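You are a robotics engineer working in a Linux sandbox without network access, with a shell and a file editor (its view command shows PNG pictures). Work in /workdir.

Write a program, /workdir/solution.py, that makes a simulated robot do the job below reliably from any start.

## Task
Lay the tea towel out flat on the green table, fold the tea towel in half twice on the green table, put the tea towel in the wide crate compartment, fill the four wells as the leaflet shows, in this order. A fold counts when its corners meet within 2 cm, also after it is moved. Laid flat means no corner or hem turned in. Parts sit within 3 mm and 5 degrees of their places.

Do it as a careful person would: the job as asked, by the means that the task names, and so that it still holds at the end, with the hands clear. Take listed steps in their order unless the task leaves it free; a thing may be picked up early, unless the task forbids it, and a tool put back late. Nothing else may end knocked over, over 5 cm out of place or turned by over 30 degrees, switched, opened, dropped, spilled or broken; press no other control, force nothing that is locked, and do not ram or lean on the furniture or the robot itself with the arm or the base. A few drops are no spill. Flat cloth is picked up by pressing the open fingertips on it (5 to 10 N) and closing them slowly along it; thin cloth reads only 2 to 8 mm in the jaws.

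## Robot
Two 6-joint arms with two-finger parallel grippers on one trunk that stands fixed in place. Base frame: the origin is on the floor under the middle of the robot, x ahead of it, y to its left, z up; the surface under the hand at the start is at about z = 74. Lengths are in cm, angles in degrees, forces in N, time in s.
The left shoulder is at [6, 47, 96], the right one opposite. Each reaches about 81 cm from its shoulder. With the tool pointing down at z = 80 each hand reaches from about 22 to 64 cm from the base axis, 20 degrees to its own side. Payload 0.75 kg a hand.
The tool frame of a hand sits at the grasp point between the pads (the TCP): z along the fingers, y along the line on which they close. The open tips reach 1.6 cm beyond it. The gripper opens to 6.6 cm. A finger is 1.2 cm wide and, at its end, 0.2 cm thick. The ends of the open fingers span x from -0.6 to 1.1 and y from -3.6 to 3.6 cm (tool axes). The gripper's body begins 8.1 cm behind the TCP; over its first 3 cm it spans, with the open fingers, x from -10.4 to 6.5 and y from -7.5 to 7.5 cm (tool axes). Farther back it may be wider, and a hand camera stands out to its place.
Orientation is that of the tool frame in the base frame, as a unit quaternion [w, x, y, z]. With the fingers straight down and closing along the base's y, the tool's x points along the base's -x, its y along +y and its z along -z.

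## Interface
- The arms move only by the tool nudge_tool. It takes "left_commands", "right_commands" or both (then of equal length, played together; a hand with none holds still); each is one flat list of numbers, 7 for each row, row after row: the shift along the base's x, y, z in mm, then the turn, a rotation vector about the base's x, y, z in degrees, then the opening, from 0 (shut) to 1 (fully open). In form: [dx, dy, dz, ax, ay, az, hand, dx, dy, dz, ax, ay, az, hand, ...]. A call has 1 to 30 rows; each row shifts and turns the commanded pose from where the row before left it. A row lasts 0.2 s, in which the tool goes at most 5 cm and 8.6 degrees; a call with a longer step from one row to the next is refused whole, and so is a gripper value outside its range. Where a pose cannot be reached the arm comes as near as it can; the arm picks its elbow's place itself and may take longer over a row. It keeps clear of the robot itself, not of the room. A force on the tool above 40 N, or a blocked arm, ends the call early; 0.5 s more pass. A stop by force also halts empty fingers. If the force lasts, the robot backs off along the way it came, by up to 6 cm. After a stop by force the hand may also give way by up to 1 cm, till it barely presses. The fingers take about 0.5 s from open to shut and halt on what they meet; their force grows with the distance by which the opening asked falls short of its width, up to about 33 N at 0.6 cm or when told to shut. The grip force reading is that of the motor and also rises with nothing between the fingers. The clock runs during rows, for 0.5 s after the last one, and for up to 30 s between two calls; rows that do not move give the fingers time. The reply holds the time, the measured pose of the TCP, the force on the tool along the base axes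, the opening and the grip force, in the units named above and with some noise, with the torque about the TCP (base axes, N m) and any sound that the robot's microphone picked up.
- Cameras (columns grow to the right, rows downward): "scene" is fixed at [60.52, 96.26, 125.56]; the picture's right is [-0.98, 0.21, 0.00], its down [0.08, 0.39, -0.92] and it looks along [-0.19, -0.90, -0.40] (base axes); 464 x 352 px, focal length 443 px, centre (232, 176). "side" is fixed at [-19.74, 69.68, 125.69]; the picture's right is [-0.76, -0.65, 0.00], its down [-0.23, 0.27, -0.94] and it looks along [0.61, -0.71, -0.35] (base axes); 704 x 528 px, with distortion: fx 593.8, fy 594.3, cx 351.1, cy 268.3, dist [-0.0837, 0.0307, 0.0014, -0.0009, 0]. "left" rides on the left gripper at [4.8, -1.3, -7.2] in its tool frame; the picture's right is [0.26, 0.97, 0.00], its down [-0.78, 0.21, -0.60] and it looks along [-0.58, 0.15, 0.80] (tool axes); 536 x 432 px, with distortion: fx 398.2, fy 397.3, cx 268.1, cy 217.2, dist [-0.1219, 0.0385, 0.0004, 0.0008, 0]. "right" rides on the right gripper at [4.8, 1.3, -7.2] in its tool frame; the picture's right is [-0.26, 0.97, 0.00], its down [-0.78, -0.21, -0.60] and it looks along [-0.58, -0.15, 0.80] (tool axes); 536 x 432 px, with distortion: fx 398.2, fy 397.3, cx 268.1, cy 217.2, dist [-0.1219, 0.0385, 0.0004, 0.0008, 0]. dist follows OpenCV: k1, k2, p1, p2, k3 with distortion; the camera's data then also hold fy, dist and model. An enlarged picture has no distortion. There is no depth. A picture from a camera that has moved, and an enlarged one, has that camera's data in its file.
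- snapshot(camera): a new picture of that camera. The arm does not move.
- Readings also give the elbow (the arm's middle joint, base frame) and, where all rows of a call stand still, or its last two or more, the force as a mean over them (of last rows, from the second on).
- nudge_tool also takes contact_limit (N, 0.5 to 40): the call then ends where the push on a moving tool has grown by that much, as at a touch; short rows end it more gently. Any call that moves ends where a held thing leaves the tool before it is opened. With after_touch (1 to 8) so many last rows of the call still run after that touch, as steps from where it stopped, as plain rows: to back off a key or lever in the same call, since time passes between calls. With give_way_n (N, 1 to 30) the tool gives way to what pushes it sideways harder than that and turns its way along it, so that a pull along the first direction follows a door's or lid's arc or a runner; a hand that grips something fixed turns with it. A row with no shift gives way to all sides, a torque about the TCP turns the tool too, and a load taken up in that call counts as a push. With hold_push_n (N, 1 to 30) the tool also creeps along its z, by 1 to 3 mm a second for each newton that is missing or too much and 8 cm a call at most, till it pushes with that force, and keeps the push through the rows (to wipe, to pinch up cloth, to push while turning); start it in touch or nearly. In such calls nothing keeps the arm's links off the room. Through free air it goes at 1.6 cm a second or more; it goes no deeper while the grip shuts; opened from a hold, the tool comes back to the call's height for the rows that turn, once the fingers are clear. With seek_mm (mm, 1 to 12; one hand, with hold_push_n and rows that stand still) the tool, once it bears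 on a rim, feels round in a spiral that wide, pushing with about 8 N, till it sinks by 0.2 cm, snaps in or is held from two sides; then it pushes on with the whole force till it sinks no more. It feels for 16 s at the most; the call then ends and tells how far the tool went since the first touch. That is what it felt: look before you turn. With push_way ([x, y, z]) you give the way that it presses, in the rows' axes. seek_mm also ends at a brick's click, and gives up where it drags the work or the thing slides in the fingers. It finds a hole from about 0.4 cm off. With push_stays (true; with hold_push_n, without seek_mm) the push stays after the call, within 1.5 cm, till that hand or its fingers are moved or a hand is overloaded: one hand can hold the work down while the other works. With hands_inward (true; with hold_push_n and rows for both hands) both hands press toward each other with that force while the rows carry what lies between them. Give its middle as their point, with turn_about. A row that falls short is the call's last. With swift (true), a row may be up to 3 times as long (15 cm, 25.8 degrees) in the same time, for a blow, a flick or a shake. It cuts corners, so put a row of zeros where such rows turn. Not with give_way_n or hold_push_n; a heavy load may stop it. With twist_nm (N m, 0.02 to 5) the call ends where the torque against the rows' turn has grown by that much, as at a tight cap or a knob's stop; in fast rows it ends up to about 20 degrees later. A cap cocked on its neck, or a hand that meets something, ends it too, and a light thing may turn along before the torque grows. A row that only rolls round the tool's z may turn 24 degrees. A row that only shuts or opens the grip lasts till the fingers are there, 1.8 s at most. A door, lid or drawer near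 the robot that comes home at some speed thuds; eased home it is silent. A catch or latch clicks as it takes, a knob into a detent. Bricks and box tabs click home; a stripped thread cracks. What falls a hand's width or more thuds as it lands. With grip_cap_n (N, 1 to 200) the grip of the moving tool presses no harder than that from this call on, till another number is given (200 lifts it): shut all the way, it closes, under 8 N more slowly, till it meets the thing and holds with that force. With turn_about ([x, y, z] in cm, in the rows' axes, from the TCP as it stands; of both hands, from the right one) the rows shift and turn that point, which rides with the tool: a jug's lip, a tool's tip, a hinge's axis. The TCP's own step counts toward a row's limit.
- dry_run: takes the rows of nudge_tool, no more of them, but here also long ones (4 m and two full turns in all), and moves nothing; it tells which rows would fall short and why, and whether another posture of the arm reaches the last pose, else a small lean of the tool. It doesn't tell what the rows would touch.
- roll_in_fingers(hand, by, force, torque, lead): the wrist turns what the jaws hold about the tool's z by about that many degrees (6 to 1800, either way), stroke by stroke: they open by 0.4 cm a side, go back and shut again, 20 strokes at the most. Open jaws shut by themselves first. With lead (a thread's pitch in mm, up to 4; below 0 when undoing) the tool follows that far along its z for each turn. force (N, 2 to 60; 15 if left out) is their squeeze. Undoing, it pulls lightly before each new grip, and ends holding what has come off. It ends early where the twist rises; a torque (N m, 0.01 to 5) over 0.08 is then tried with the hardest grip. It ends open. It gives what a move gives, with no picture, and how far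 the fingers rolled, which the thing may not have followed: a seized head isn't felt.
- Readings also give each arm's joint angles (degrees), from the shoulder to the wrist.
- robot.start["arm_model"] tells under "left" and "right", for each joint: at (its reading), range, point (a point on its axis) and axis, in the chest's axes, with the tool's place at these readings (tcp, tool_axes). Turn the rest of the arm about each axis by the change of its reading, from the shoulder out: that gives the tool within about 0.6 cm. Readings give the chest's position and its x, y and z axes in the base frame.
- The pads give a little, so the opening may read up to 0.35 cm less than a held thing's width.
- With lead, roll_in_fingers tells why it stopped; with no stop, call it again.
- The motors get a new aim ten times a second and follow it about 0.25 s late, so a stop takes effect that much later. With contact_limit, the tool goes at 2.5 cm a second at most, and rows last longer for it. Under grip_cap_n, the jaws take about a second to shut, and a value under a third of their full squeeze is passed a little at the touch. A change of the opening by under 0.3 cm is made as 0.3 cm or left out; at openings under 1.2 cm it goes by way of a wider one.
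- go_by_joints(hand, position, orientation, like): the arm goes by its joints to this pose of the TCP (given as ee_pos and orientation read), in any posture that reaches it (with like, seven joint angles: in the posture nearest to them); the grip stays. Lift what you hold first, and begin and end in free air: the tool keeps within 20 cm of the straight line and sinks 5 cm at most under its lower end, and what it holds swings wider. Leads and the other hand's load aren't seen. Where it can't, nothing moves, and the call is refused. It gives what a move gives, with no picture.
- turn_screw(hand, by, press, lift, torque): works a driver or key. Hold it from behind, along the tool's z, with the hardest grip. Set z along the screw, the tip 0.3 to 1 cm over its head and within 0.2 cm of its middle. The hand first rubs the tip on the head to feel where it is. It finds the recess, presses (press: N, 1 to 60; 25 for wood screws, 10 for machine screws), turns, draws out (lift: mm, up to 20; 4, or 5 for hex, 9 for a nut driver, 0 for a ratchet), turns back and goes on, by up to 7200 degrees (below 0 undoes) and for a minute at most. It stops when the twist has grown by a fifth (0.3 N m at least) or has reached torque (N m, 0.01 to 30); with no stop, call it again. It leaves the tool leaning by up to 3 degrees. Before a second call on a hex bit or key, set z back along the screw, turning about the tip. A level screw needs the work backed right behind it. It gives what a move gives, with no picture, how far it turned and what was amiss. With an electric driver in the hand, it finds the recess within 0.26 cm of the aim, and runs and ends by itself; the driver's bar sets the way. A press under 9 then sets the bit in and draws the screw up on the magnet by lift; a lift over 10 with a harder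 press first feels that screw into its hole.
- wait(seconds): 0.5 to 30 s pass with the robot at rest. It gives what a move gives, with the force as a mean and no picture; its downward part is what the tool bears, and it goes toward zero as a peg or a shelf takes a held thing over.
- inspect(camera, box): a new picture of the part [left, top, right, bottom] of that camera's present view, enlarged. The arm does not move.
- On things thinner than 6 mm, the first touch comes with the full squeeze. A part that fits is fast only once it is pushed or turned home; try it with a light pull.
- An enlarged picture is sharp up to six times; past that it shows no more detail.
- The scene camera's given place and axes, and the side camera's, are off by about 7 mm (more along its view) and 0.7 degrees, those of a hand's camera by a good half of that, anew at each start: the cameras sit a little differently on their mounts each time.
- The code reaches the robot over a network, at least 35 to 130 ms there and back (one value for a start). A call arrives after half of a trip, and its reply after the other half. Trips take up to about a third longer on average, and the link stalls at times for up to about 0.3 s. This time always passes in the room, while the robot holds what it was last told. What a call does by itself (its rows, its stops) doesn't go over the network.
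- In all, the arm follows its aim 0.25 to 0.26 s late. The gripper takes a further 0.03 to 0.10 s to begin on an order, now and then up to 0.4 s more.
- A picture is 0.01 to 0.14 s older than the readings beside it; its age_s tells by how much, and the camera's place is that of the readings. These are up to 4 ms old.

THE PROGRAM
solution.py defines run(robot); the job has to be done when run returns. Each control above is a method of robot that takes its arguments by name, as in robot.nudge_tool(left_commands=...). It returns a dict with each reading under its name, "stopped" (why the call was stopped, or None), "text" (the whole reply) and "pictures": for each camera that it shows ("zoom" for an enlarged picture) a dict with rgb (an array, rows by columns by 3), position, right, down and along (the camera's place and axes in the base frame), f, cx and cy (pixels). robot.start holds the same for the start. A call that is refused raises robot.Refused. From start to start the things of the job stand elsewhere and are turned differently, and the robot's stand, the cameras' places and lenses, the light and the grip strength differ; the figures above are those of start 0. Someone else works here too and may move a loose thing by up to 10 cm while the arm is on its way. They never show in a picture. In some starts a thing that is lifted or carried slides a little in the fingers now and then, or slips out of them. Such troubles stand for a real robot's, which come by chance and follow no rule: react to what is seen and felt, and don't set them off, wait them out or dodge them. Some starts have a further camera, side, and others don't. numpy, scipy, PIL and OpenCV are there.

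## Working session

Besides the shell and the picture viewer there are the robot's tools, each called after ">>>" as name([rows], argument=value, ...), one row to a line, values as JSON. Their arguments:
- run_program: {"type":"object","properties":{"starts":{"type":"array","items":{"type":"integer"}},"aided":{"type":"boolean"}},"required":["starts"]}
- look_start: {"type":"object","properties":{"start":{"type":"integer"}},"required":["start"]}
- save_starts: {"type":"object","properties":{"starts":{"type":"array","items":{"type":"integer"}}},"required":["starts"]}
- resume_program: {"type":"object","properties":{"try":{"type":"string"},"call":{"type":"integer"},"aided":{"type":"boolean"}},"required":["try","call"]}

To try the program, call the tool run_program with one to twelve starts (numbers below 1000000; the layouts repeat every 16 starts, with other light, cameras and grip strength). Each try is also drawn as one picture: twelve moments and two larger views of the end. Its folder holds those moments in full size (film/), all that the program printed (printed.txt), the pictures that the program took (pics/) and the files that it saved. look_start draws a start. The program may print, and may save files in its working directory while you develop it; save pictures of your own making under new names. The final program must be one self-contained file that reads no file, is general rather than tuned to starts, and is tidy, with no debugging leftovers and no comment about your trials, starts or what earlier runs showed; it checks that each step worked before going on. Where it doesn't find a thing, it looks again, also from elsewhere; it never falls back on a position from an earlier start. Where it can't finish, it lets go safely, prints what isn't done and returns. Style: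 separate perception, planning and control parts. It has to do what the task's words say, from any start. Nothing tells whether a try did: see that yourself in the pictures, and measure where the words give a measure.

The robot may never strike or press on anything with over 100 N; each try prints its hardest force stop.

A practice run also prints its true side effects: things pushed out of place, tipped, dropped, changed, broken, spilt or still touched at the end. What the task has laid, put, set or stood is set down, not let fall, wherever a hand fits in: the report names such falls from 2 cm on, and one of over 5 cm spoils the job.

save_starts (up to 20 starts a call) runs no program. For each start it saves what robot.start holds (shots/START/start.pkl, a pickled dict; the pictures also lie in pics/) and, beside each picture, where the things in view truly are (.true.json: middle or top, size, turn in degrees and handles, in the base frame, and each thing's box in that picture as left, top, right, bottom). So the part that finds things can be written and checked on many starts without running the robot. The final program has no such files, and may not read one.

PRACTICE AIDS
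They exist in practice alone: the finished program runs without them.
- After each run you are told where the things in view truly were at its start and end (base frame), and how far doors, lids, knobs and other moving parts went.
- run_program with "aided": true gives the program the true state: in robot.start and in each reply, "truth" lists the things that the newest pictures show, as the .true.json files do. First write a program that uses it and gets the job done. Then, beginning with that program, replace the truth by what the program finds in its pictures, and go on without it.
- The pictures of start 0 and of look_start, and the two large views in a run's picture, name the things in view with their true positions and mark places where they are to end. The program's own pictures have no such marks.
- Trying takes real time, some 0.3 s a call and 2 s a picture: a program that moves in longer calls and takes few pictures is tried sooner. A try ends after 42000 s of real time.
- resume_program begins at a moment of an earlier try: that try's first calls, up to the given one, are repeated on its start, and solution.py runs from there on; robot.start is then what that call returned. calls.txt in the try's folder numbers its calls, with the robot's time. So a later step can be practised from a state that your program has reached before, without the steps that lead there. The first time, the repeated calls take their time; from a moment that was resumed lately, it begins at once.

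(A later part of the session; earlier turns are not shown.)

```bash
cd /workdir; wc -l src/*.py; cat src/f_plan.py
```

```text
   184 src/a_base.py
   182 src/b_view.py
   312 src/c_things.py
   148 src/d_towel.py
   477 src/f_plan.py
   269 src/g_rig.py
   513 src/h_job.py
  2085 total


# ======================================================================================
# Planning
# ======================================================================================

CAMERA_PLACE = {"left": np.array([4.8, -1.3, -7.2]), "right": np.array([4.8, 1.3, -7.2])}
# The line of sight through the middle of the gap that the open fingers leave.
CAMERA_SIGHT = {"left": unit([-0.46, 0.15, 0.89]), "right": unit([-0.46, -0.15, 0.89])}
FINGERTIP = np.array([0.25, 0.0, TIP_REACH])
CRUISE_Z = 87.0
PITCHES = sorted(range(-33, 43, 3), key=abs)
# The width of cloth that is gathered into a ridge by a corner, and its crest's place along the long and the short hem.
RIDGE_WIDTH, CORNER_CREST, HELPER_CREST = 4.2, (2.3, 3.4), (2.3, 3.4)
CREASE_WIDTH, CREASE_SHIFT, CREASE_INSET = 5.2, 0.6, 2.6
SCOOP_DEPTH, SCOOP_STEP = 5.6, 0.4
HOME = {h: Pose(np.array([33.0, 38.0 * SIDE[h], 100.0]), tool_axes()) for h in HANDS}


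def viewing_pose(hand, target, distance, R):
    return Pose(np.asarray(target, float) - R @ (CAMERA_SIGHT[hand] * distance + CAMERA_PLACE[hand]), R)


# Looks over the whole table from varied postures: x and y looked at, distance, yaw, pitch, roll.
SURVEY = {
    "left": [(37, 36, 46, 0, -20, 0), (62, 34, 46, 15, 4, 0), (58, 14, 46, -20, 8, -14), (48, 38, 34, -95, -14, 10),
             (34, 12, 38, -50, -20, 6), (46, -2, 40, -25, -2, -16), (48, 0, 32, -60, 8, 0), (46, -4, 44, -95, -4, 18),
             (44, -36, 60, -75, 26, 8), (62, -26, 56, -50, 30, -10)],
    "right": [(38, -8, 44, 25, -14, 16), (46, -8, 32, 45, 10, 0), (48, -8, 42, 75, 0, -6), (44, -34, 30, 80, -6, -14),
              (44, -46, 36, 50, -14, 10), (46, -44, 44, 0, -10, 0), (46, -48, 40, -40, -4, -14), (44, -46, 28, 10, 0, -14),
              (66, -42, 44, 0, 26, 0), (62, -34, 46, 10, 16, 14)],
}


def survey_poses():
    return [{h: viewing_pose(h, (x, y, TABLE_Z + 2), distance, tool_axes(*angles))
             for h, (x, y, distance, *angles) in zip(HANDS, looks)} for looks in zip(*(SURVEY[h] for h in HANDS))]


def tip_pose(tip, R):
    return Pose(np.asarray(tip, float) - R @ FINGERTIP, R)


def tip_of(pose):
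    return pose.p + pose.R @ FINGERTIP


def reaching(arm, tip, R, margin=3.0):
    """The fingertips at a point, the tool leaned from the axes R as little as reach demands."""
    axis = at_height(-across(unit((tip - arm.shoulder)[:2])), 0.0)
    for lean in range(0, 100, 2):
        pose = tip_pose(tip, turn_matrix(axis * lean) @ R)
        if arm.inverse(pose, margin) is not None:
            return pose
    raise Failure(f"the {arm.hand} hand cannot reach {np.round(tip)}")


# ---- keeping clear

class Block:
    """An obstacle: a box on the table whose near face may lean back."""

    def __init__(self, centre, yaw, half, top, slope=0.0):
        u, v, foot = at_height(along(yaw), 0.0), at_height(along(yaw + 90), 0.0), at_height(centre, TABLE_Z)
        self.normals = np.array([u, v, -v, unit(UP * slope - u), UP])
        faces = [foot + u * half[0], foot + v * half[1], foot - v * half[1], foot - u * half[0], UP * top]
        self.offsets = (self.normals * faces).sum(1)

    def distance(self, points):
        beyond = points @ self.normals.T - self.offsets
        return norm(np.maximum(beyond, 0)) + np.minimum(beyond.max(-1), 0)


STAND = Block((0, 0), 0, (20, 100), 83.0)
# Balls that cover the gripper's body: x, y, z in the tool frame, and radius.
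GRIPPER_BALLS = np.array([(0, 5.3, -10, 2.6), (0, -5.3, -10, 2.6), (0, 0, -11, 3.6), (-7.2, 0, -10.5, 3.3),
                          (-7.5, 0, -13.5, 3.3), (4.6, 0, -9, 2.6), (0, 0, -15.5, 4), (0, 0, -20, 4)])


def arm_balls(arm, q, width):
    """Centres and radii of balls that cover a hand and its forearm."""
    tool, (elbow, wrist) = arm.forward(q), arm.links(q)[4:]
    fingers = [(0.25, side * (width / 2 + h / 4), TIP_REACH - h, 0.6 + h / 4) for side in (1, -1) for h in (0.7, 2, 4, 6.5)]
    local = np.vstack([fingers, GRIPPER_BALLS])
    forearm = wrist + np.outer([0.2, 0.4, 0.6, 0.8], elbow - wrist)
    return np.vstack([tool.p + local[:, :3] @ tool.R.T, forearm]), np.r_[local[:, 3], [3.6] * 4]


def gap_to_blocks(balls, blocks):
    return min((block.distance(balls[0]) - balls[1]).min() for block in blocks)


def gap_between(a, b):
    return (norm(a[0][:, None] - b[0]) - a[1][:, None] - b[1]).min()


def joint_tracks(routes):
    """Fine steps through each hand's list of joint angles, with the hands in step."""
    counts = 1 + np.max([abs(np.diff(route, axis=0)).max(1) for route in routes.values()], axis=0) // 3
    times = np.concatenate([[0]] + [i + np.arange(1, n + 1) / n for i, n in enumerate(counts)])
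    return {h: np.array([np.interp(times, np.arange(len(route)), q) for q in np.transpose(route)]).T
            for h, route in routes.items()}


def plan_travel(arms, now, ends, blocks):
    """Joint tracks, stage by stage, that take hands over the things and past each other."""
    def over(hand, q, z):
        pose = arms[hand].forward(q)
        if pose.p[2] >= z:
            return q
        return arms[hand].inverse(reaching(arms[hand], tip_of(raised(pose, z - pose.p[2])), pose.R, -2), -2)

    def gap(state, moving):
        balls = {h: arm_balls(arms[h], state[h], JAW_SPAN) for h in HANDS}
        return min([gap_between(*balls.values())]
                   + [gap_to_blocks(balls[h], blocks) for h in moving if balls[h][0][0, 2] > CRUISE_Z - 4])

    def expand(stages, z):
        state, tracks, least = dict(now), [], 9.0
        for stage in stages:
            routes = {h: [state[h], over(h, state[h], z), over(h, q, z), q] for h, q in stage.items()}
            tracks.append(joint_tracks(routes))
            for i in range(2, len(next(iter(tracks[-1].values()))), 2):
                state.update({h: track[i] for h, track in tracks[-1].items()})
                least = min(least, gap(state, stage))
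            state.update(stage)
        return least, tracks

    home = {h: arms[h].inverse(HOME[h]) for h in HANDS}
    singly = [{h: q} for h, q in ends.items()]
    aside = [{h: home[h]} for h in HANDS]
    orders = [[ends], singly, singly[::-1]] if len(ends) == 2 else [[ends], [dict(home, **ends)]]
    orders += [[step, ends] for step in aside] + [[home, ends], aside + singly, aside[::-1] + singly[::-1]]
    best = (-math.inf, None)
    for z, stages in itertools.product((CRUISE_Z, CRUISE_Z + 8), orders):
        best = max(best, expand(stages, z), key=lambda plan: round(plan[0], 1))
        if best[0] >= 1.0:
            break
    if best[0] < min(0.0, gap(now, HANDS)) - 1.0:
        raise Failure("there is no free way for the hands")
    return best[1]


def plan_look(arm, spot, distance, blocks, least_pitch=-24):
    """A clear pose from which a hand's camera looks at a spot as steeply as reach allows."""
    bearing = heading(spot[:2] - arm.shoulder[:2])
    for farther, pitch, swing in itertools.product(range(0, 31, 6), range(least_pitch, 49, 4), (0, -30, 30)):
        pose = viewing_pose(arm.hand, at_height(spot, TABLE_Z), distance + farther, tool_axes(bearing + swing, pitch))
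        q = arm.inverse(pose, 2)
        if q is not None and pose.p[2] > CRUISE_Z - 2 and gap_to_blocks(arm_balls(arm, q, JAW_SPAN), blocks) > 2:
            return pose
    raise Failure(f"the {arm.hand} hand cannot look at {np.round(spot)}")


def plan_looks(arms, spots, distance, blocks):
    """Viewing poses for one hand or both, slanted enough to keep them apart."""
    for least_pitch in range(-24, 25, 8):
        poses = {h: plan_look(arms[h], np.asarray(spot), distance, blocks, least_pitch) for h, spot in spots.items()}
        balls = [arm_balls(arms[h], arms[h].inverse(pose), JAW_SPAN) for h, pose in poses.items()]
        if len(balls) == 1 or gap_between(*balls) > 4:
            break
    return poses


# ---- sharing out the table

class Layout:
    """Where on the table the work is done."""

    def __init__(self, near_edge, left_edge, crate):
        self.near_edge, self.left_edge = near_edge, left_edge
        self.shift = max(0.0, near_edge - 23.5)
        crate_side = crate.p[1] + CRATE_SIZE[1] / 2
        self.hanging = np.array([44 + self.shift, max(-15.0, crate_side + 8.5)])
        self.towel_y = max(-3.0, crate_side + 31.5)
        self.lane_x = 38.0
        self.packet = np.array([42.0 + self.shift, -1.0])
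        self.handovers = np.array([[32, 0], [30, -4], [36, 0]]) + [self.shift, 0]
        self.clearings = np.array([[44, 16], [42, 26], [46, 6]])

    def room_from_towel(self, xy):
        """How far a place is from everything that the towel sweeps over."""
        x, y = xy[..., 0] - self.shift, xy[..., 1]
        return np.maximum(x - 67, np.minimum(x - 50, y - self.towel_y - 24.5))

    def parking_places(self, shoulder, taken):
        """Free places out of the towel's way, the handiest first."""
        grid = np.array(list(itertools.product(np.arange(50, 78, 0.5), np.arange(self.left_edge - 4.5, 10, -0.5))))
        grid = grid[(self.room_from_towel(grid) > 3.5) & np.all([norm(grid - xy[:2]) > 7.5 for xy in taken], axis=0)]
        return grid[np.argsort(norm(grid - shoulder[:2]))]


def block_of(solid, pose):
    """The obstacle that a thing is."""
    yaw = heading(max(pose.R.T[:2], key=lambda axis: norm(axis[:2])))
    extent = solid.points @ pose.R.T @ rot(2, yaw)
    slope = LEAFLET_SIZE[0] / 2 / LEAFLET_SIZE[2] if solid is LEAFLET else 0.0
    return Block(pose.p, yaw, extent[:, :2].max(0), pose.p[2] + extent[:, 2].max(), slope)


# ---- pinching, sliding and carrying cloth

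class Pinch:
    """One fingertip stands on the cloth at a spot, the other a width out from it, and they shut.

    With sweep 0 they meet in the middle; with sweep 1 only the outer finger moves.  The inner
    one stands a step higher, and the cloth is later to be turned by the angle goal.
    """

    def __init__(self, arm, spot, out, width, yaw, pitch, goal=0.0, sweep=0.0, step=0.0):
        self.arm, self.spot, self.out, self.width, self.yaw, self.pitch = arm, spot, out, width, yaw, pitch
        self.goal, self.sweep, self.step = goal, sweep, step
        self.turn, self.insets = 0.0, None

    def pose(self, width, z, shift=0.0):
        """The hand with the jaws that wide and the outer fingertip at the height z."""
        slope = self.step / max(width + 0.2, 1.5)
        R = turn_matrix(at_height(across(self.out), 0.0) * math.degrees(math.asin(slope))) @ tool_axes(self.yaw, self.pitch)
        middle = self.spot + shift + self.out * (self.width - self.sweep * (self.width - width)) / 2
        return tip_pose(at_height(middle, z + (width / 2 + 0.1) * slope + 0.6 * abs(R[2, 0])), R)

    def possible(self, blocks):
        joints = [self.arm.inverse(self.pose(w, TABLE_Z + z), 2) for w in (self.width, 0.4) for z in (0, 2.5)]
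        return all(q is not None for q in joints) and gap_to_blocks(arm_balls(self.arm, joints[0], self.width), blocks) > 0.5

    @cached_property
    def balls(self):
        """The room that the hand takes when it has lifted the cloth."""
        return arm_balls(self.arm, self.arm.inverse(self.pose(0.4, TABLE_Z + 2.5)), 0.4)

    def carried(self, tip, turn=None):
        """The hand with the pinched spot at a point, turned about the vertical since the pinch."""
        return reaching(self.arm, tip, tool_axes(self.yaw + (self.turn if turn is None else turn)))

    def undone_at(self, spot):
        """The pinch whose reverse opens this one out with the inner fingertip staying at a spot."""
        options = (Pinch(self.arm, spot, along(heading(self.out) + self.goal), self.width, self.yaw + self.goal, pitch,
                         sweep=1.0, step=self.step) for pitch in PITCHES)
        return cheapest(((abs(k.pitch), k) for k in options if k.possible([STAND])), "set the towel down")


def pinch_options(arm, spot, out, width, goal, blocks, **kind):
    """The ways to make a pinch, with their costs."""
    bearing = heading(spot - arm.shoulder[:2])
    for flip in (90, -90):
        yaw = bearing + wrap(heading(out) + flip - bearing)
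        roll = max(abs(yaw - bearing), abs(yaw + goal - bearing))
        options = (Pinch(arm, spot, out, width, yaw, pitch, goal, **kind) for pitch in PITCHES)
        for pinch in itertools.islice((k for k in options if k.possible(blocks)), 1):
            yield abs(pinch.pitch) + 0.1 * roll + 2 * max(0, roll - 135), pinch


def cheapest(options, what):
    options = list(options)
    if not options:
        raise Failure(f"there is no way to {what}")
    return min(options, key=lambda option: option[0])[1]


def ridge_pinches(arm, corner, crest, turn, bearing, blocks):
    """Pinches that raise a ridge beside a corner's long hem, with their costs.

    The cloth is later turned by about turn, so that this hem runs along the bearing.
    """
    hems, goal = np.array([corner.a, corner.b]), turn + wrap(bearing - heading(corner.a) - turn)
    for swing in (0, -12, 12, -24, 24):
        out = along(heading(-corner.b) + swing)
        for cost, pinch in pinch_options(arm, corner.p + crest @ hems - out * RIDGE_WIDTH / 2, out, RIDGE_WIDTH, goal, blocks):
            pinch.insets = hems @ (pinch.spot - corner.p)
            yield cost + abs(swing), pinch


def plan_hem_pinches(arms, hem, blocks):
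    """Pinches on both corners of a hem that keep the hands apart, or None if they cannot reach them."""
    turn = (90 if hem.long else 180) - heading(hem.corners["left"].p - hem.corners["right"].p)
    kinds = {"left": (CORNER_CREST, turn, -90), "right": (CORNER_CREST, turn, 90) if hem.long else (HELPER_CREST, turn, -115)}
    options = [ridge_pinches(arms[h], hem.corners[h], *kinds[h], blocks) for h in HANDS]
    pairs = [(a_cost + b_cost + 8 * max(0, 2 - gap), {"left": a, "right": b})
             for (a_cost, a), (b_cost, b) in itertools.product(*options) for gap in [gap_between(a.balls, b.balls)] if gap > 0]
    return cheapest(pairs, "pinch the towel's corners") if pairs else None


def plan_crease_pinch(arm, quad, blocks):
    """A pinch that raises the flat towel's middle line near one end."""
    crest = quad.ends[arm.hand] - quad.away * CREASE_SHIFT - quad.leftward * SIDE[arm.hand] * CREASE_INSET
    return cheapest(pinch_options(arm, crest - quad.away * CREASE_WIDTH / 2, quad.away, CREASE_WIDTH,
                                  wrap(90 - heading(quad.leftward)), blocks), "pinch the towel's middle")


def plan_packet_pinch(arm, quad, turn, blocks):
    """A pinch that scoops up all four layers at the folded towel's closed end."""
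    spot = quad.ends["left"] - quad.leftward * SCOOP_DEPTH
    return cheapest(pinch_options(arm, spot, quad.leftward, 6.5, turn, blocks, sweep=1.0, step=SCOOP_STEP), "pinch the folded towel")


class Sheet:
    """The towel held by both hands a span apart, the left one along a heading from the right and a drop lower."""

    def __init__(self, pinches, span, angle, drop=0.0):
        self.pinches, self.span, self.angle, self.drop = pinches, span, angle, drop

    def station(self, middle, span, angle, share):
        """Each hand's point and turn."""
        return {h: (middle + at_height(along(angle) * span / 2 * SIDE[h], -self.drop * share * (h == "left")),
                    k.turn + (k.goal - k.turn) * share) for h, k in self.pinches.items()}

    def at(self, x, y, height):
        return self.station(np.array([x, y, TABLE_Z + height]), self.span, self.angle, 1.0)

    def hoisted(self, tips, x, y, height):
        """Stations that lift the towel from where the fingertips are, and turn it on the way."""
        start, gap = (tips["left"] + tips["right"]) / 2, (tips["left"] - tips["right"])[:2]
        way, span = np.array([x, y, TABLE_Z + height]) - start, min(norm(gap), self.span)
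        return [self.station(start + way * [t * t, t * t, min(1, 1.3 * t)], span + (self.span - span) * min(1, 1.6 * t),
                             heading(gap) + wrap(self.angle - heading(gap)) * t, t) for t in np.linspace(0.1, 1, 10)]


def plan_pull(arms, towel, hem, near_edge):
    """By how much the towel has to slide for both hands to reach a hem's corners with ease."""
    reaches = {"left": 55 if hem.long else 57, "right": 54}
    nearest = min(0.0, near_edge + 4 - towel.points[:, 0].min())
    shifts = np.array(list(itertools.product(np.arange(nearest, 10), range(-25, 26))))
    beyond = np.max([norm(hem.corners[h].p + shifts - arms[h].shoulder[:2]) - reaches[h] for h in HANDS], axis=0)
    return shifts[np.argmin(norm(shifts) + 4 * np.maximum(beyond, 0))]


def leading_spot(towel, way):
    """The spot well inside the towel's outline from which it is best pulled along that way."""
    spots = towel.points - towel.outward * 3.6
    spots = spots[norm(spots[:, None] - towel.points).min(1) > 3.2]
    if len(spots) == 0:
        return towel.centre
    return spots[np.argmax((spots - towel.centre) @ way - abs((spots - towel.centre) @ across(way)))]


def plan_skid(arm, start, end, yaws, z):
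    """Poses that take the fingertips along the table, turning from one yaw to the other."""
    count = 3 + int(max(norm(end - start) / 1.6, abs(yaws[1] - yaws[0]) / 5))
    for pitch in PITCHES:
        height = z + 0.6 * abs(math.sin(math.radians(pitch)))
        poses = [tip_pose(at_height(xy, height), tool_axes(yaw, pitch))
                 for xy, yaw in zip(np.linspace(start, end, count), np.linspace(*yaws, count))]
        if all(arm.inverse(raised(pose, lift), 2) is not None for pose in poses for lift in (0, 3)):
            return poses
    raise Failure(f"the {arm.hand} hand cannot slide the towel")


def plan_towel_slide(arms, towel, pull):
    """The hand that slides the heaped towel by as much of the pull as it can, and its poses."""
    start = leading_spot(towel, unit(pull))
    for end in (start + pull * share for share in (1.0, 0.8, 0.6, 0.4)):
        for hand in sorted(HANDS, key=lambda h: norm(np.array([start, end]) - arms[h].shoulder[:2]).max()):
            yaw = heading((start + end) / 2 - arms[hand].shoulder[:2])
            with contextlib.suppress(Failure):
                return hand, plan_skid(arms[hand], start, end, (yaw, yaw), TABLE_Z + 0.6)
    raise Failure("the towel is out of reach")


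class EndFold:
    """The poses of a hand that holds the strip's end by its faces and lays it on the other end."""

    def __init__(self, arm, end, way, depth):
        self.arm, self.end, self.way, self.depth = arm, end, way, depth

    def at(self, beyond, height, roll):
        """The fingertips so far along the strip from where they are to lay its end down, rolled as reach allows."""
        tip = at_height(self.end + self.way * (self.depth + beyond), TABLE_Z + height)
        poses = [tip_pose(tip, tool_axes(heading(self.way) - 90, 0, roll - less)) for less in range(0, 40, 2)]
        return next((pose for pose in poses if self.arm.inverse(pose, 1) is not None), poses[0])


# ---- carrying items

def moved_by(pose, local):
    return Pose(pose.p + pose.R @ local.p, pose.R @ local.R)


def relative(pose, frame):
    return Pose((pose.p - frame.p) @ frame.R, frame.R.T @ pose.R)


def standing(pose):
    return pose.R[2, 2] > 0.9


Grip = namedtuple("Grip", "tool width")


def grips_on(item, pose, for_well):
    """Ways to hold an item, as the tool's pose in its axes; a well needs an upright hand on the broad faces."""
    yaws = range(0, 360, 15 if item.round else 180 if for_well else 90)
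    leans = [0] if for_well else range(-60, 61, 6) if standing(pose) else range(-132, 133, 6)
    for R in itertools.starmap(tool_axes, itertools.product(yaws, leans)):
        width = item.size[0] if item.round else abs(R[:2, 1]) @ item.size[:2]
        if abs(pose.R[2] @ R[:, 1]) < (0.6 if item.round else 0.2) and pose.R[2] @ R[:, 2] < -0.6:
            if standing(pose):
                tip = UP * (item.size[2] / 2 - item.hold - 1.2 * (not for_well))
            else:
                tip = R[:, 2] * 0.8 + pose.R[2] * max(0, TABLE_Z + 1.3 - pose.p[2])
            yield Grip(tip_pose(tip, R), width)


def jaw_width(grip):
    return min(JAW_SPAN, grip.width + 2.6)


def pose_cost(arm, pose, width, blocks):
    """How awkward a pose for taking or leaving an item is; infinite if it is not clear or out of reach."""
    joints = [arm.inverse(p, 2) for p in (pose, drawn_back(pose, 7))]
    if any(q is None for q in joints):
        return math.inf
    centres, radii = arm_balls(arm, joints[0], width)
    gap = gap_to_blocks((centres, radii), blocks)
    heights = centres[:, 2] - radii - TABLE_Z
    if gap < 0.2 or heights[:8].min() < 0 or heights[8:].min() < 1:
        return math.inf
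    roll = abs(joints[0][5] + joints[0][3] * math.cos(math.radians(joints[0][4])))
    return math.degrees(math.acos(np.clip(-pose.R[2, 2], -1, 1))) + 0.08 * roll + 2 * max(0, roll - 140) + 8 * max(0, 2 - gap)


def item_gap(item, pose, blocks):
    return gap_to_blocks((pose.p + item.points @ pose.R.T, 0.0), blocks)


def plan_carry(arm, item, grip, start, goal, blocks):
    """Tool poses that take an item, as low as is clear, from over its start to over its goal."""
    tools = [moved_by(pose, grip.tool) for pose in (start, goal)]
    bearings = [heading(tool.p - arm.shoulder) for tool in tools]
    turn = np.diff([b + wrap(heading(tool.R[:, 1]) - 90 - b) for b, tool in zip(bearings, tools)])[0]
    for lift in (2.5, 5.5, 9.5):
        z = max(start.p[2] + lift, TABLE_Z + item.size.max() / 2 + lift)
        ends = Pose(at_height(start.p, z), start.R), Pose(at_height(goal.p, z), rot(2, -turn) @ goal.R)
        shares = np.linspace(0, 1, 3 + int(norm(goal.p - start.p) / 4 + abs(turn) / 25))
        poses = [Pose(pose.p, rot(2, turn * t) @ pose.R) for t in shares for pose in [blend(*ends, t)]]
        joints = [arm.inverse(moved_by(pose, grip.tool), 0) for pose in poses]
        if all(q is not None and gap_to_blocks(arm_balls(arm, q, grip.width), blocks) > 1 and item_gap(item, pose, blocks) > 0.8
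               for q, pose in zip(joints, poses)) and abs(np.diff(joints, axis=0)).max() < 90:
            return [moved_by(pose, grip.tool) for pose in poses]
    return None


def plan_move(arm, item, start, goals, blocks, for_well=False):
    """The handiest grip and goal for moving an item, or None."""
    grips = grips_on(item, start, for_well)
    picks = [(pose_cost(arm, moved_by(start, grip.tool), jaw_width(grip), blocks) + 2 * grip.width, grip) for grip in grips]
    goals = [goal for goal in goals if for_well or item_gap(item, goal, blocks) > 1]
    best = (math.inf, None)
    for pick_cost, grip in sorted(picks, key=lambda pick: pick[0]):
        for goal in goals if pick_cost < best[0] else []:
            cost = pick_cost + pose_cost(arm, moved_by(goal, grip.tool), grip.width + 1.2, blocks)
            if cost < best[0] and plan_carry(arm, item, grip, start, goal, blocks):
                best = (cost, (grip, goal))
    return best[1]


def standing_at(item, xy):
    return [item.resting(xy, yaw) for yaw in range(0, 360, 15)]


def lying_at(item, xy, pose, shoulder):
    """Poses in which an item that lies like this one has its top toward a shoulder, ready to be stood up."""
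    turn = heading(shoulder[:2] - xy) - heading(pose.R[:, 2])
    return [item.resting(xy, turn + swing, pose.R) for swing in (0, -30, 30)]


def plan_drag(arm, pose, toward, blocks):
    """Poses that draw an item, lying where it cannot be gripped, into the clear under the fingertips."""
    yaw, angle = heading(pose.p - arm.shoulder), heading(toward - pose.p[:2])
    ways = [np.linspace(pose.p, pose.p + at_height(along(angle + swing), 0.0) * 8, 6) for swing in (0, 30, -30, 60, -60)]
    way = max(ways, key=lambda way: min(4.5, gap_to_blocks((way[2:], 0.0), blocks)))
    return plan_skid(arm, way[0, :2], way[-1, :2], (yaw, yaw), 2 * pose.p[2] - TABLE_Z)


def seated_in(item, crate):
    """The item's poses in its well."""
    centre = crate.p + crate.R @ at_height(item.well, (CRATE_SIZE[2] + item.size[2]) / 2 - WELL_DEPTH)
    return [Pose(centre, crate.R @ rot(2, yaw)) for yaw in (range(0, 360, 15) if item.round else (90, 270))]
```

```bash
cd /workdir; cat src/g_rig.py
```

```text
# ======================================================================================
# Control
# ======================================================================================

GRIP_FORCE = 15
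CLOTH_Z = TABLE_Z + 0.2


class Rig:
    """Moves the hands to true poses, making up for joint errors, sag and friction."""

    ROW_TIME = 0.2

    def __init__(self, robot):
        self.robot = robot
        self.reading = robot.start
        self.arms = {h: Arm(h, robot.start) for h in HANDS}
        self.blocks = [STAND]
        self.width = {h: JAW_SPAN for h in HANDS}
        self.push = {h: 0.0 for h in HANDS}
        self.goal, self.aim, self.drag, self.pivot = {}, {}, {}, {}
        for hand in HANDS:
            self.drag[hand] = np.zeros(6)
            self.resync(hand)

    # ---- readings

    def read_joints(self, hand):
        return np.array(self.reading[hand + "_joint angles"], float)[Arm.JOINTS]

    def joints(self, hand):
        q = self.read_joints(hand)
        return q + self.arms[hand].offset(q)

    def pose(self, hand):
        return self.arms[hand].forward(self.joints(hand))

    def opening(self, hand):
        return self.reading[hand + "_opening"]

    def force(self, hand):
        return np.array(self.reading[hand + "_force"], float)

    def look(self, hand):
        picture = self.robot.snapshot(camera=hand)["pictures"][hand]
        return View(picture, self.arms[hand], self.read_joints(hand), self.opening(hand))

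    # ---- moving

    def aim_for(self, hand, q):
        """The pose to ask for so that the joints come to rest at the true angles q."""
        arm = self.arms[hand]
        return arm.forward(q - arm.offset(q) - arm.rest_error(q, self.drag[hand], self.push[hand]))

    def resync(self, hand):
        """Take the motors' aim anew from where the hand rests."""
        self.goal[hand] = self.pivot[hand] = self.joints(hand)
        self.aim[hand] = self.aim_for(hand, self.goal[hand])

    def target(self, hand):
        """The true pose that the hand was last sent to."""
        return self.arms[hand].forward(self.goal[hand])

    def next_row(self, hand, q, width, push):
        """The row that takes the hand on to the joint angles q."""
        self.push[hand] = push
        moved = q - self.pivot[hand]
        self.drag[hand] = np.where(abs(moved) > 0.2, np.sign(moved), self.drag[hand])
        self.pivot[hand] = np.where(moved * self.drag[hand] > 0, q, self.pivot[hand])
        before, after = self.aim[hand], self.aim_for(hand, q)
        after = blend(before, after, 1 / max(1.0, pose_gap(before, after, 4.9, 8.4)))
        self.goal[hand], self.aim[hand], self.width[hand] = q, after, width
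        return [*(after.p - before.p) * 10, *turn_vector(after.R @ before.R.T), min(1.0, width / JAW_SPAN)]

    def play(self, tracks, widths=None, pushes=None, **options):
        """Run rows of joint angles, jaw widths and downward pushes per hand; False if cut short."""
        count = max(len(track) for track in tracks.values())
        for first in range(0, count, 30):
            commands = {}
            for hand, track in tracks.items():
                columns = track, (widths or {}).get(hand, [self.width[hand]]), (pushes or {}).get(hand, [0.0])
                rows = [self.next_row(hand, *(column[min(i, len(column) - 1)] for column in columns))
                        for i in range(first, min(first + 30, count))]
                commands[hand + "_commands"] = [float(x) for row in rows for x in row]
            self.reading = self.robot.nudge_tool(**commands, **options)
            if self.reading["stopped"] or "out of reach" in self.reading["text"]:
                for hand in tracks:
                    self.resync(hand)
                return False
        return True

    def track(self, hand, poses, counts, by_joints=False):
        """Joint angles row by row, from the hand's goal through the poses."""
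        arm, track = self.arms[hand], []
        q, pose = self.goal[hand], self.target(hand)
        for goal, count in zip(poses, counts):
            end = arm.inverse(goal, -6)
            for share in np.arange(1, count + 1) / count:
                if by_joints and end is not None:
                    track.append(q + (end - q) * share)
                else:
                    track.append(arm.inverse(blend(pose, goal, share), -6))
            if any(step is None for step in track) or (by_joints and abs(end - q).max() > 200):
                raise Failure(f"the {hand} hand cannot reach {np.round(goal.p)}")
            q, pose = end, goal
        return track

    def follow(self, fine, speed, widths=None, ease=True, calm=False, **options):
        """Run finely stepped joint tracks at speed cm/s; calm ones do not set hanging cloth swinging."""
        step, rows = min(speed * self.ROW_TIME, 3.6), 1e-6
        for hand, joints in fine.items():
            poses = [self.arms[hand].forward(q) for q in joints]
            gaps = [pose_gap(a, b, step, min(6.5, 2 + 2 * step)) for a, b in zip(poses, poses[1:])]
            rows = np.maximum(rows, np.maximum(gaps, abs(np.diff(joints, axis=0)).max(1) / 11))
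        clock = np.r_[0, np.cumsum(rows)]
        times = np.linspace(0, clock[-1], math.ceil(clock[-1]) + 1)
        times = np.r_[times[1:-1], times[-1] - times[1] * np.array([0.35, 0.08] * (ease and not calm) + [0])]
        times = np.pad(times, 3 * calm, constant_values=(0, times[-1]))
        window = np.ones(4) / 4 if calm else np.ones(1)
        tracks = {h: list(np.array([np.convolve(np.interp(times, clock, q), window, "valid") for q in joints.T]).T)
                  for h, joints in fine.items()}
        return self.play(tracks, {h: [w] for h, w in (widths or {}).items()}, **options)

    def move(self, paths, speed=15.0, by_joints=False, **options):
        """Move the hands together through their poses (one or a list per hand)."""
        paths = {h: [p] if isinstance(p, Pose) else list(p) for h, p in paths.items()}
        counts = np.max([[1 + int(pose_gap(a, b, 1.5, 4)) for a, b in zip([self.target(h)] + poses, poses)]
                         for h, poses in paths.items()], axis=0)
        fine = {h: np.array([self.goal[h]] + self.track(h, poses, counts, by_joints)) for h, poses in paths.items()}
        return self.follow(fine, speed, **options)

    def travel(self, goals, widths=None, speed=20.0, ease=True):
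        """Take hands to poses by a free way; a hand that is in the way goes home."""
        ends = {h: self.arms[h].inverse(pose, -2) for h, pose in goals.items()}
        if any(q is None for q in ends.values()):
            raise Failure("a hand cannot reach its goal")
        stages = plan_travel(self.arms, self.goal, ends, self.blocks)
        for stage in stages:
            last = stage is stages[-1]
            if not self.follow(stage, speed, widths, ease and last) and not last:
                raise Failure("a hand was stopped on its way")

    def settle(self, hands, tolerance=0.15, tries=3):
        """Correct what the hands, in free air, are still off their goals."""
        for _ in range(tries):
            goals = {h: self.goal[h] for h in hands if norm(self.pose(h).p - self.target(h).p) > tolerance}
            if not goals:
                return
            for hand in goals:
                self.resync(hand)
            self.play({h: [q, q] for h, q in goals.items()})

    def jaws(self, widths, rows=2, goals=None, **options):
        """Open or shut the jaws evenly over so many rows, while the hands go on to goals."""
        goals = {h: (goals or {}).get(h, raised(self.target(h), 0.02)) for h in widths}
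        tracks = {h: self.track(h, [goals[h]], [rows + 1]) for h in widths}
        ramps = {h: np.linspace(self.width[h], w, rows + 1)[1:] for h, w in widths.items()}
        return self.play(tracks, ramps, **options)

    def tips(self):
        return {h: tip_of(self.target(h)) for h in HANDS}

    # ---- cloth

    def press(self, poses, push, starts=None):
        """Set the fingertips down with a push; returns how far above their poses they stop."""
        self.move(starts or {h: raised(pose, 1.2) for h, pose in poses.items()}, 8)
        self.settle(poses, 0.2, 2)
        self.play({h: self.track(h, [pose, pose], [3, 3]) for h, pose in poses.items()}, None,
                  {h: [0, 0, 0, push / 2, push] for h in poses})
        return {h: float(np.clip(self.pose(h).p[2] - pose.p[2], -0.5, 0.8)) for h, pose in poses.items()}

    def wipe(self, paths, push, widths=None, **options):
        """Take the pressed fingertips through poses, one a row."""
        self.play({h: self.track(h, poses, [1] * len(poses)) for h, poses in paths.items()}, widths,
                  {h: [push] for h in paths}, **options)

    def pinch(self, pinches, push=10.0, rows=6):
        """Press the fingertips down, shut them along the table and lift them a little; a miss is tried once more."""
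        z = CLOTH_Z
        self.travel({h: k.pose(k.width, z + 4) for h, k in pinches.items()}, {h: k.width for h, k in pinches.items()}, ease=False)
        for force in (push, push + 5):
            level = self.press({h: k.pose(k.width, z) for h, k in pinches.items()}, force)
            widths = {h: [k.width, *np.linspace(k.width, 0, rows + 1), 0, 0] for h, k in pinches.items()}
            self.wipe({h: [k.pose(max(0.4, w), z + level[h]) for w in widths[h][:-1]] for h, k in pinches.items()},
                      force, {h: steps[1:] for h, steps in widths.items()}, grip_cap_n=200)
            self.move({h: k.pose(0.4, z + 2.5) for h, k in pinches.items()}, 7, ease=False)
            pinches = {h: k for h, k in pinches.items() if not self.holds([h])}
            if not pinches:
                return
            self.jaws({h: k.width for h, k in pinches.items()}, 2, {h: k.pose(k.width, z + 4) for h, k in pinches.items()})
        raise Failure("a pinch missed the towel")

    def unpinch(self, pinches, draws, push=7.0, rows=6):
        """Set pinched ridges down, open them out along the table, and draw the cloth taut."""
        z, shares = CLOTH_Z, np.linspace(0, 1, rows + 1)[1:]
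        level = self.press({h: k.pose(0.4, z) for h, k in pinches.items()}, push,
                           {h: k.pose(0.4, z + 1.6, k.out) for h, k in pinches.items()})
        widths = {h: 0.4 + (k.width - 0.4) * shares for h, k in pinches.items()}
        self.wipe({h: [k.pose(w, z + level[h]) for w in [0.4, *widths[h]]]
                   + [k.pose(k.width, z + level[h], draws[h] * t) for t in (0, 0.25, 0.5, 0.75, 1, 1)]
                   for h, k in pinches.items()}, push, widths)
        self.move({h: k.pose(k.width, z + 3.5, draws[h]) for h, k in pinches.items()}, 8, ease=False)

    def iron(self, poses, push=7.0):
        """Press creases flat under the nearly shut fingertips."""
        self.move({h: raised(pose, 3.5) for h, pose in poses.items()}, 10, widths={h: 1.3 for h in poses}, ease=False)
        self.play({h: self.track(h, [pose, pose, raised(pose, 3.5)], [5, 3, 3]) for h, pose in poses.items()}, None,
                  {h: [0] * 5 + [push] * 3 + [0] for h in poses})

    def holds(self, hands, thickness=0.08):
        return all(self.opening(h) >= thickness for h in hands)

    def carry(self, pinches, stations, speed=None, **options):
        """Take pinched cloth through stations (a point and a turn per hand); one a row if no speed is given."""
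        paths = {h: [k.carried(*station[h]) for station in stations] for h, k in pinches.items()}
        for hand, pinch in pinches.items():
            pinch.turn = stations[-1][hand][1]
        for _ in range(3):
            if speed:
                done = self.move(paths, speed, by_joints=True, **options)
            else:
                done = self.play({h: self.track(h, poses, [1] * len(poses), True) for h, poses in paths.items()})
            if "force" in (self.reading["stopped"] or "") or not self.holds(pinches):
                raise Failure("the towel was lost or caught on its way")
            if done:
                return
            passed = np.argmin(sum(norm([pose.p for pose in poses] - self.target(h).p) for h, poses in paths.items()))
            paths = {h: poses[min(passed + 1, len(poses) - 1):] for h, poses in paths.items()}

    def let_go(self, pinches, width=3.5, rise=5.0):
        """Open the outer fingers only, and rise."""
        outs = {h: at_height(along(heading(k.out) + k.turn), 0.0) for h, k in pinches.items()}
        tips = {h: self.tips()[h] + outs[h] * (width / 2 - 0.2) for h in pinches}
        self.jaws({h: width for h in pinches}, 4, {h: k.carried(tips[h]) for h, k in pinches.items()})
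        self.move({h: k.carried(tips[h] + UP * rise) for h, k in pinches.items()}, 10, ease=False)

    def skid(self, hand, poses, width, push, hover=2.5):
        """Slide cloth over the table under the open fingertips."""
        self.travel(dict(HOME, **{hand: raised(poses[0], hover)}), {hand: width}, ease=False)
        level = self.press({hand: poses[0]}, push)[hand]
        self.wipe({hand: [raised(pose, level) for pose in poses[1:] + poses[-1:]]}, push)
        self.resync(hand)
        self.move({hand: raised(self.target(hand), hover + 0.5)}, 8, ease=False)

    def set_down_cloth(self):
        """Lower whatever cloth the hands hold, and open them."""
        tips = {h: tip for h, tip in self.tips().items() if self.width[h] < 0.1}
        if tips:
            clear = min(block.distance(at_height(tip, TABLE_Z + 3)) for block in self.blocks for tip in tips.values()) > 8
            drop = max(0, min(tip[2] for tip in tips.values()) - TABLE_Z - (5 if clear else 12))
            self.move({h: reaching(self.arms[h], tip - UP * drop, self.target(h).R, -2) for h, tip in tips.items()},
                      12, by_joints=True)
            self.jaws({h: JAW_SPAN for h in tips})

    # ---- items

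    def back_off(self, hand, way):
        """Draw the hand back along its fingers, if they are down among the things."""
        if tip_of(self.target(hand))[2] < CRUISE_Z - 3:
            self.move({hand: drawn_back(self.target(hand), way)}, 12, ease=False)

    def grip(self, hand, width):
        """Shut the jaws gently; True if they hold something about that wide."""
        self.jaws({hand: 0.0}, 2, grip_cap_n=GRIP_FORCE)
        self.play({hand: [self.goal[hand]] * 2})
        return abs(self.opening(hand) + 0.15 - width) < 0.5
```

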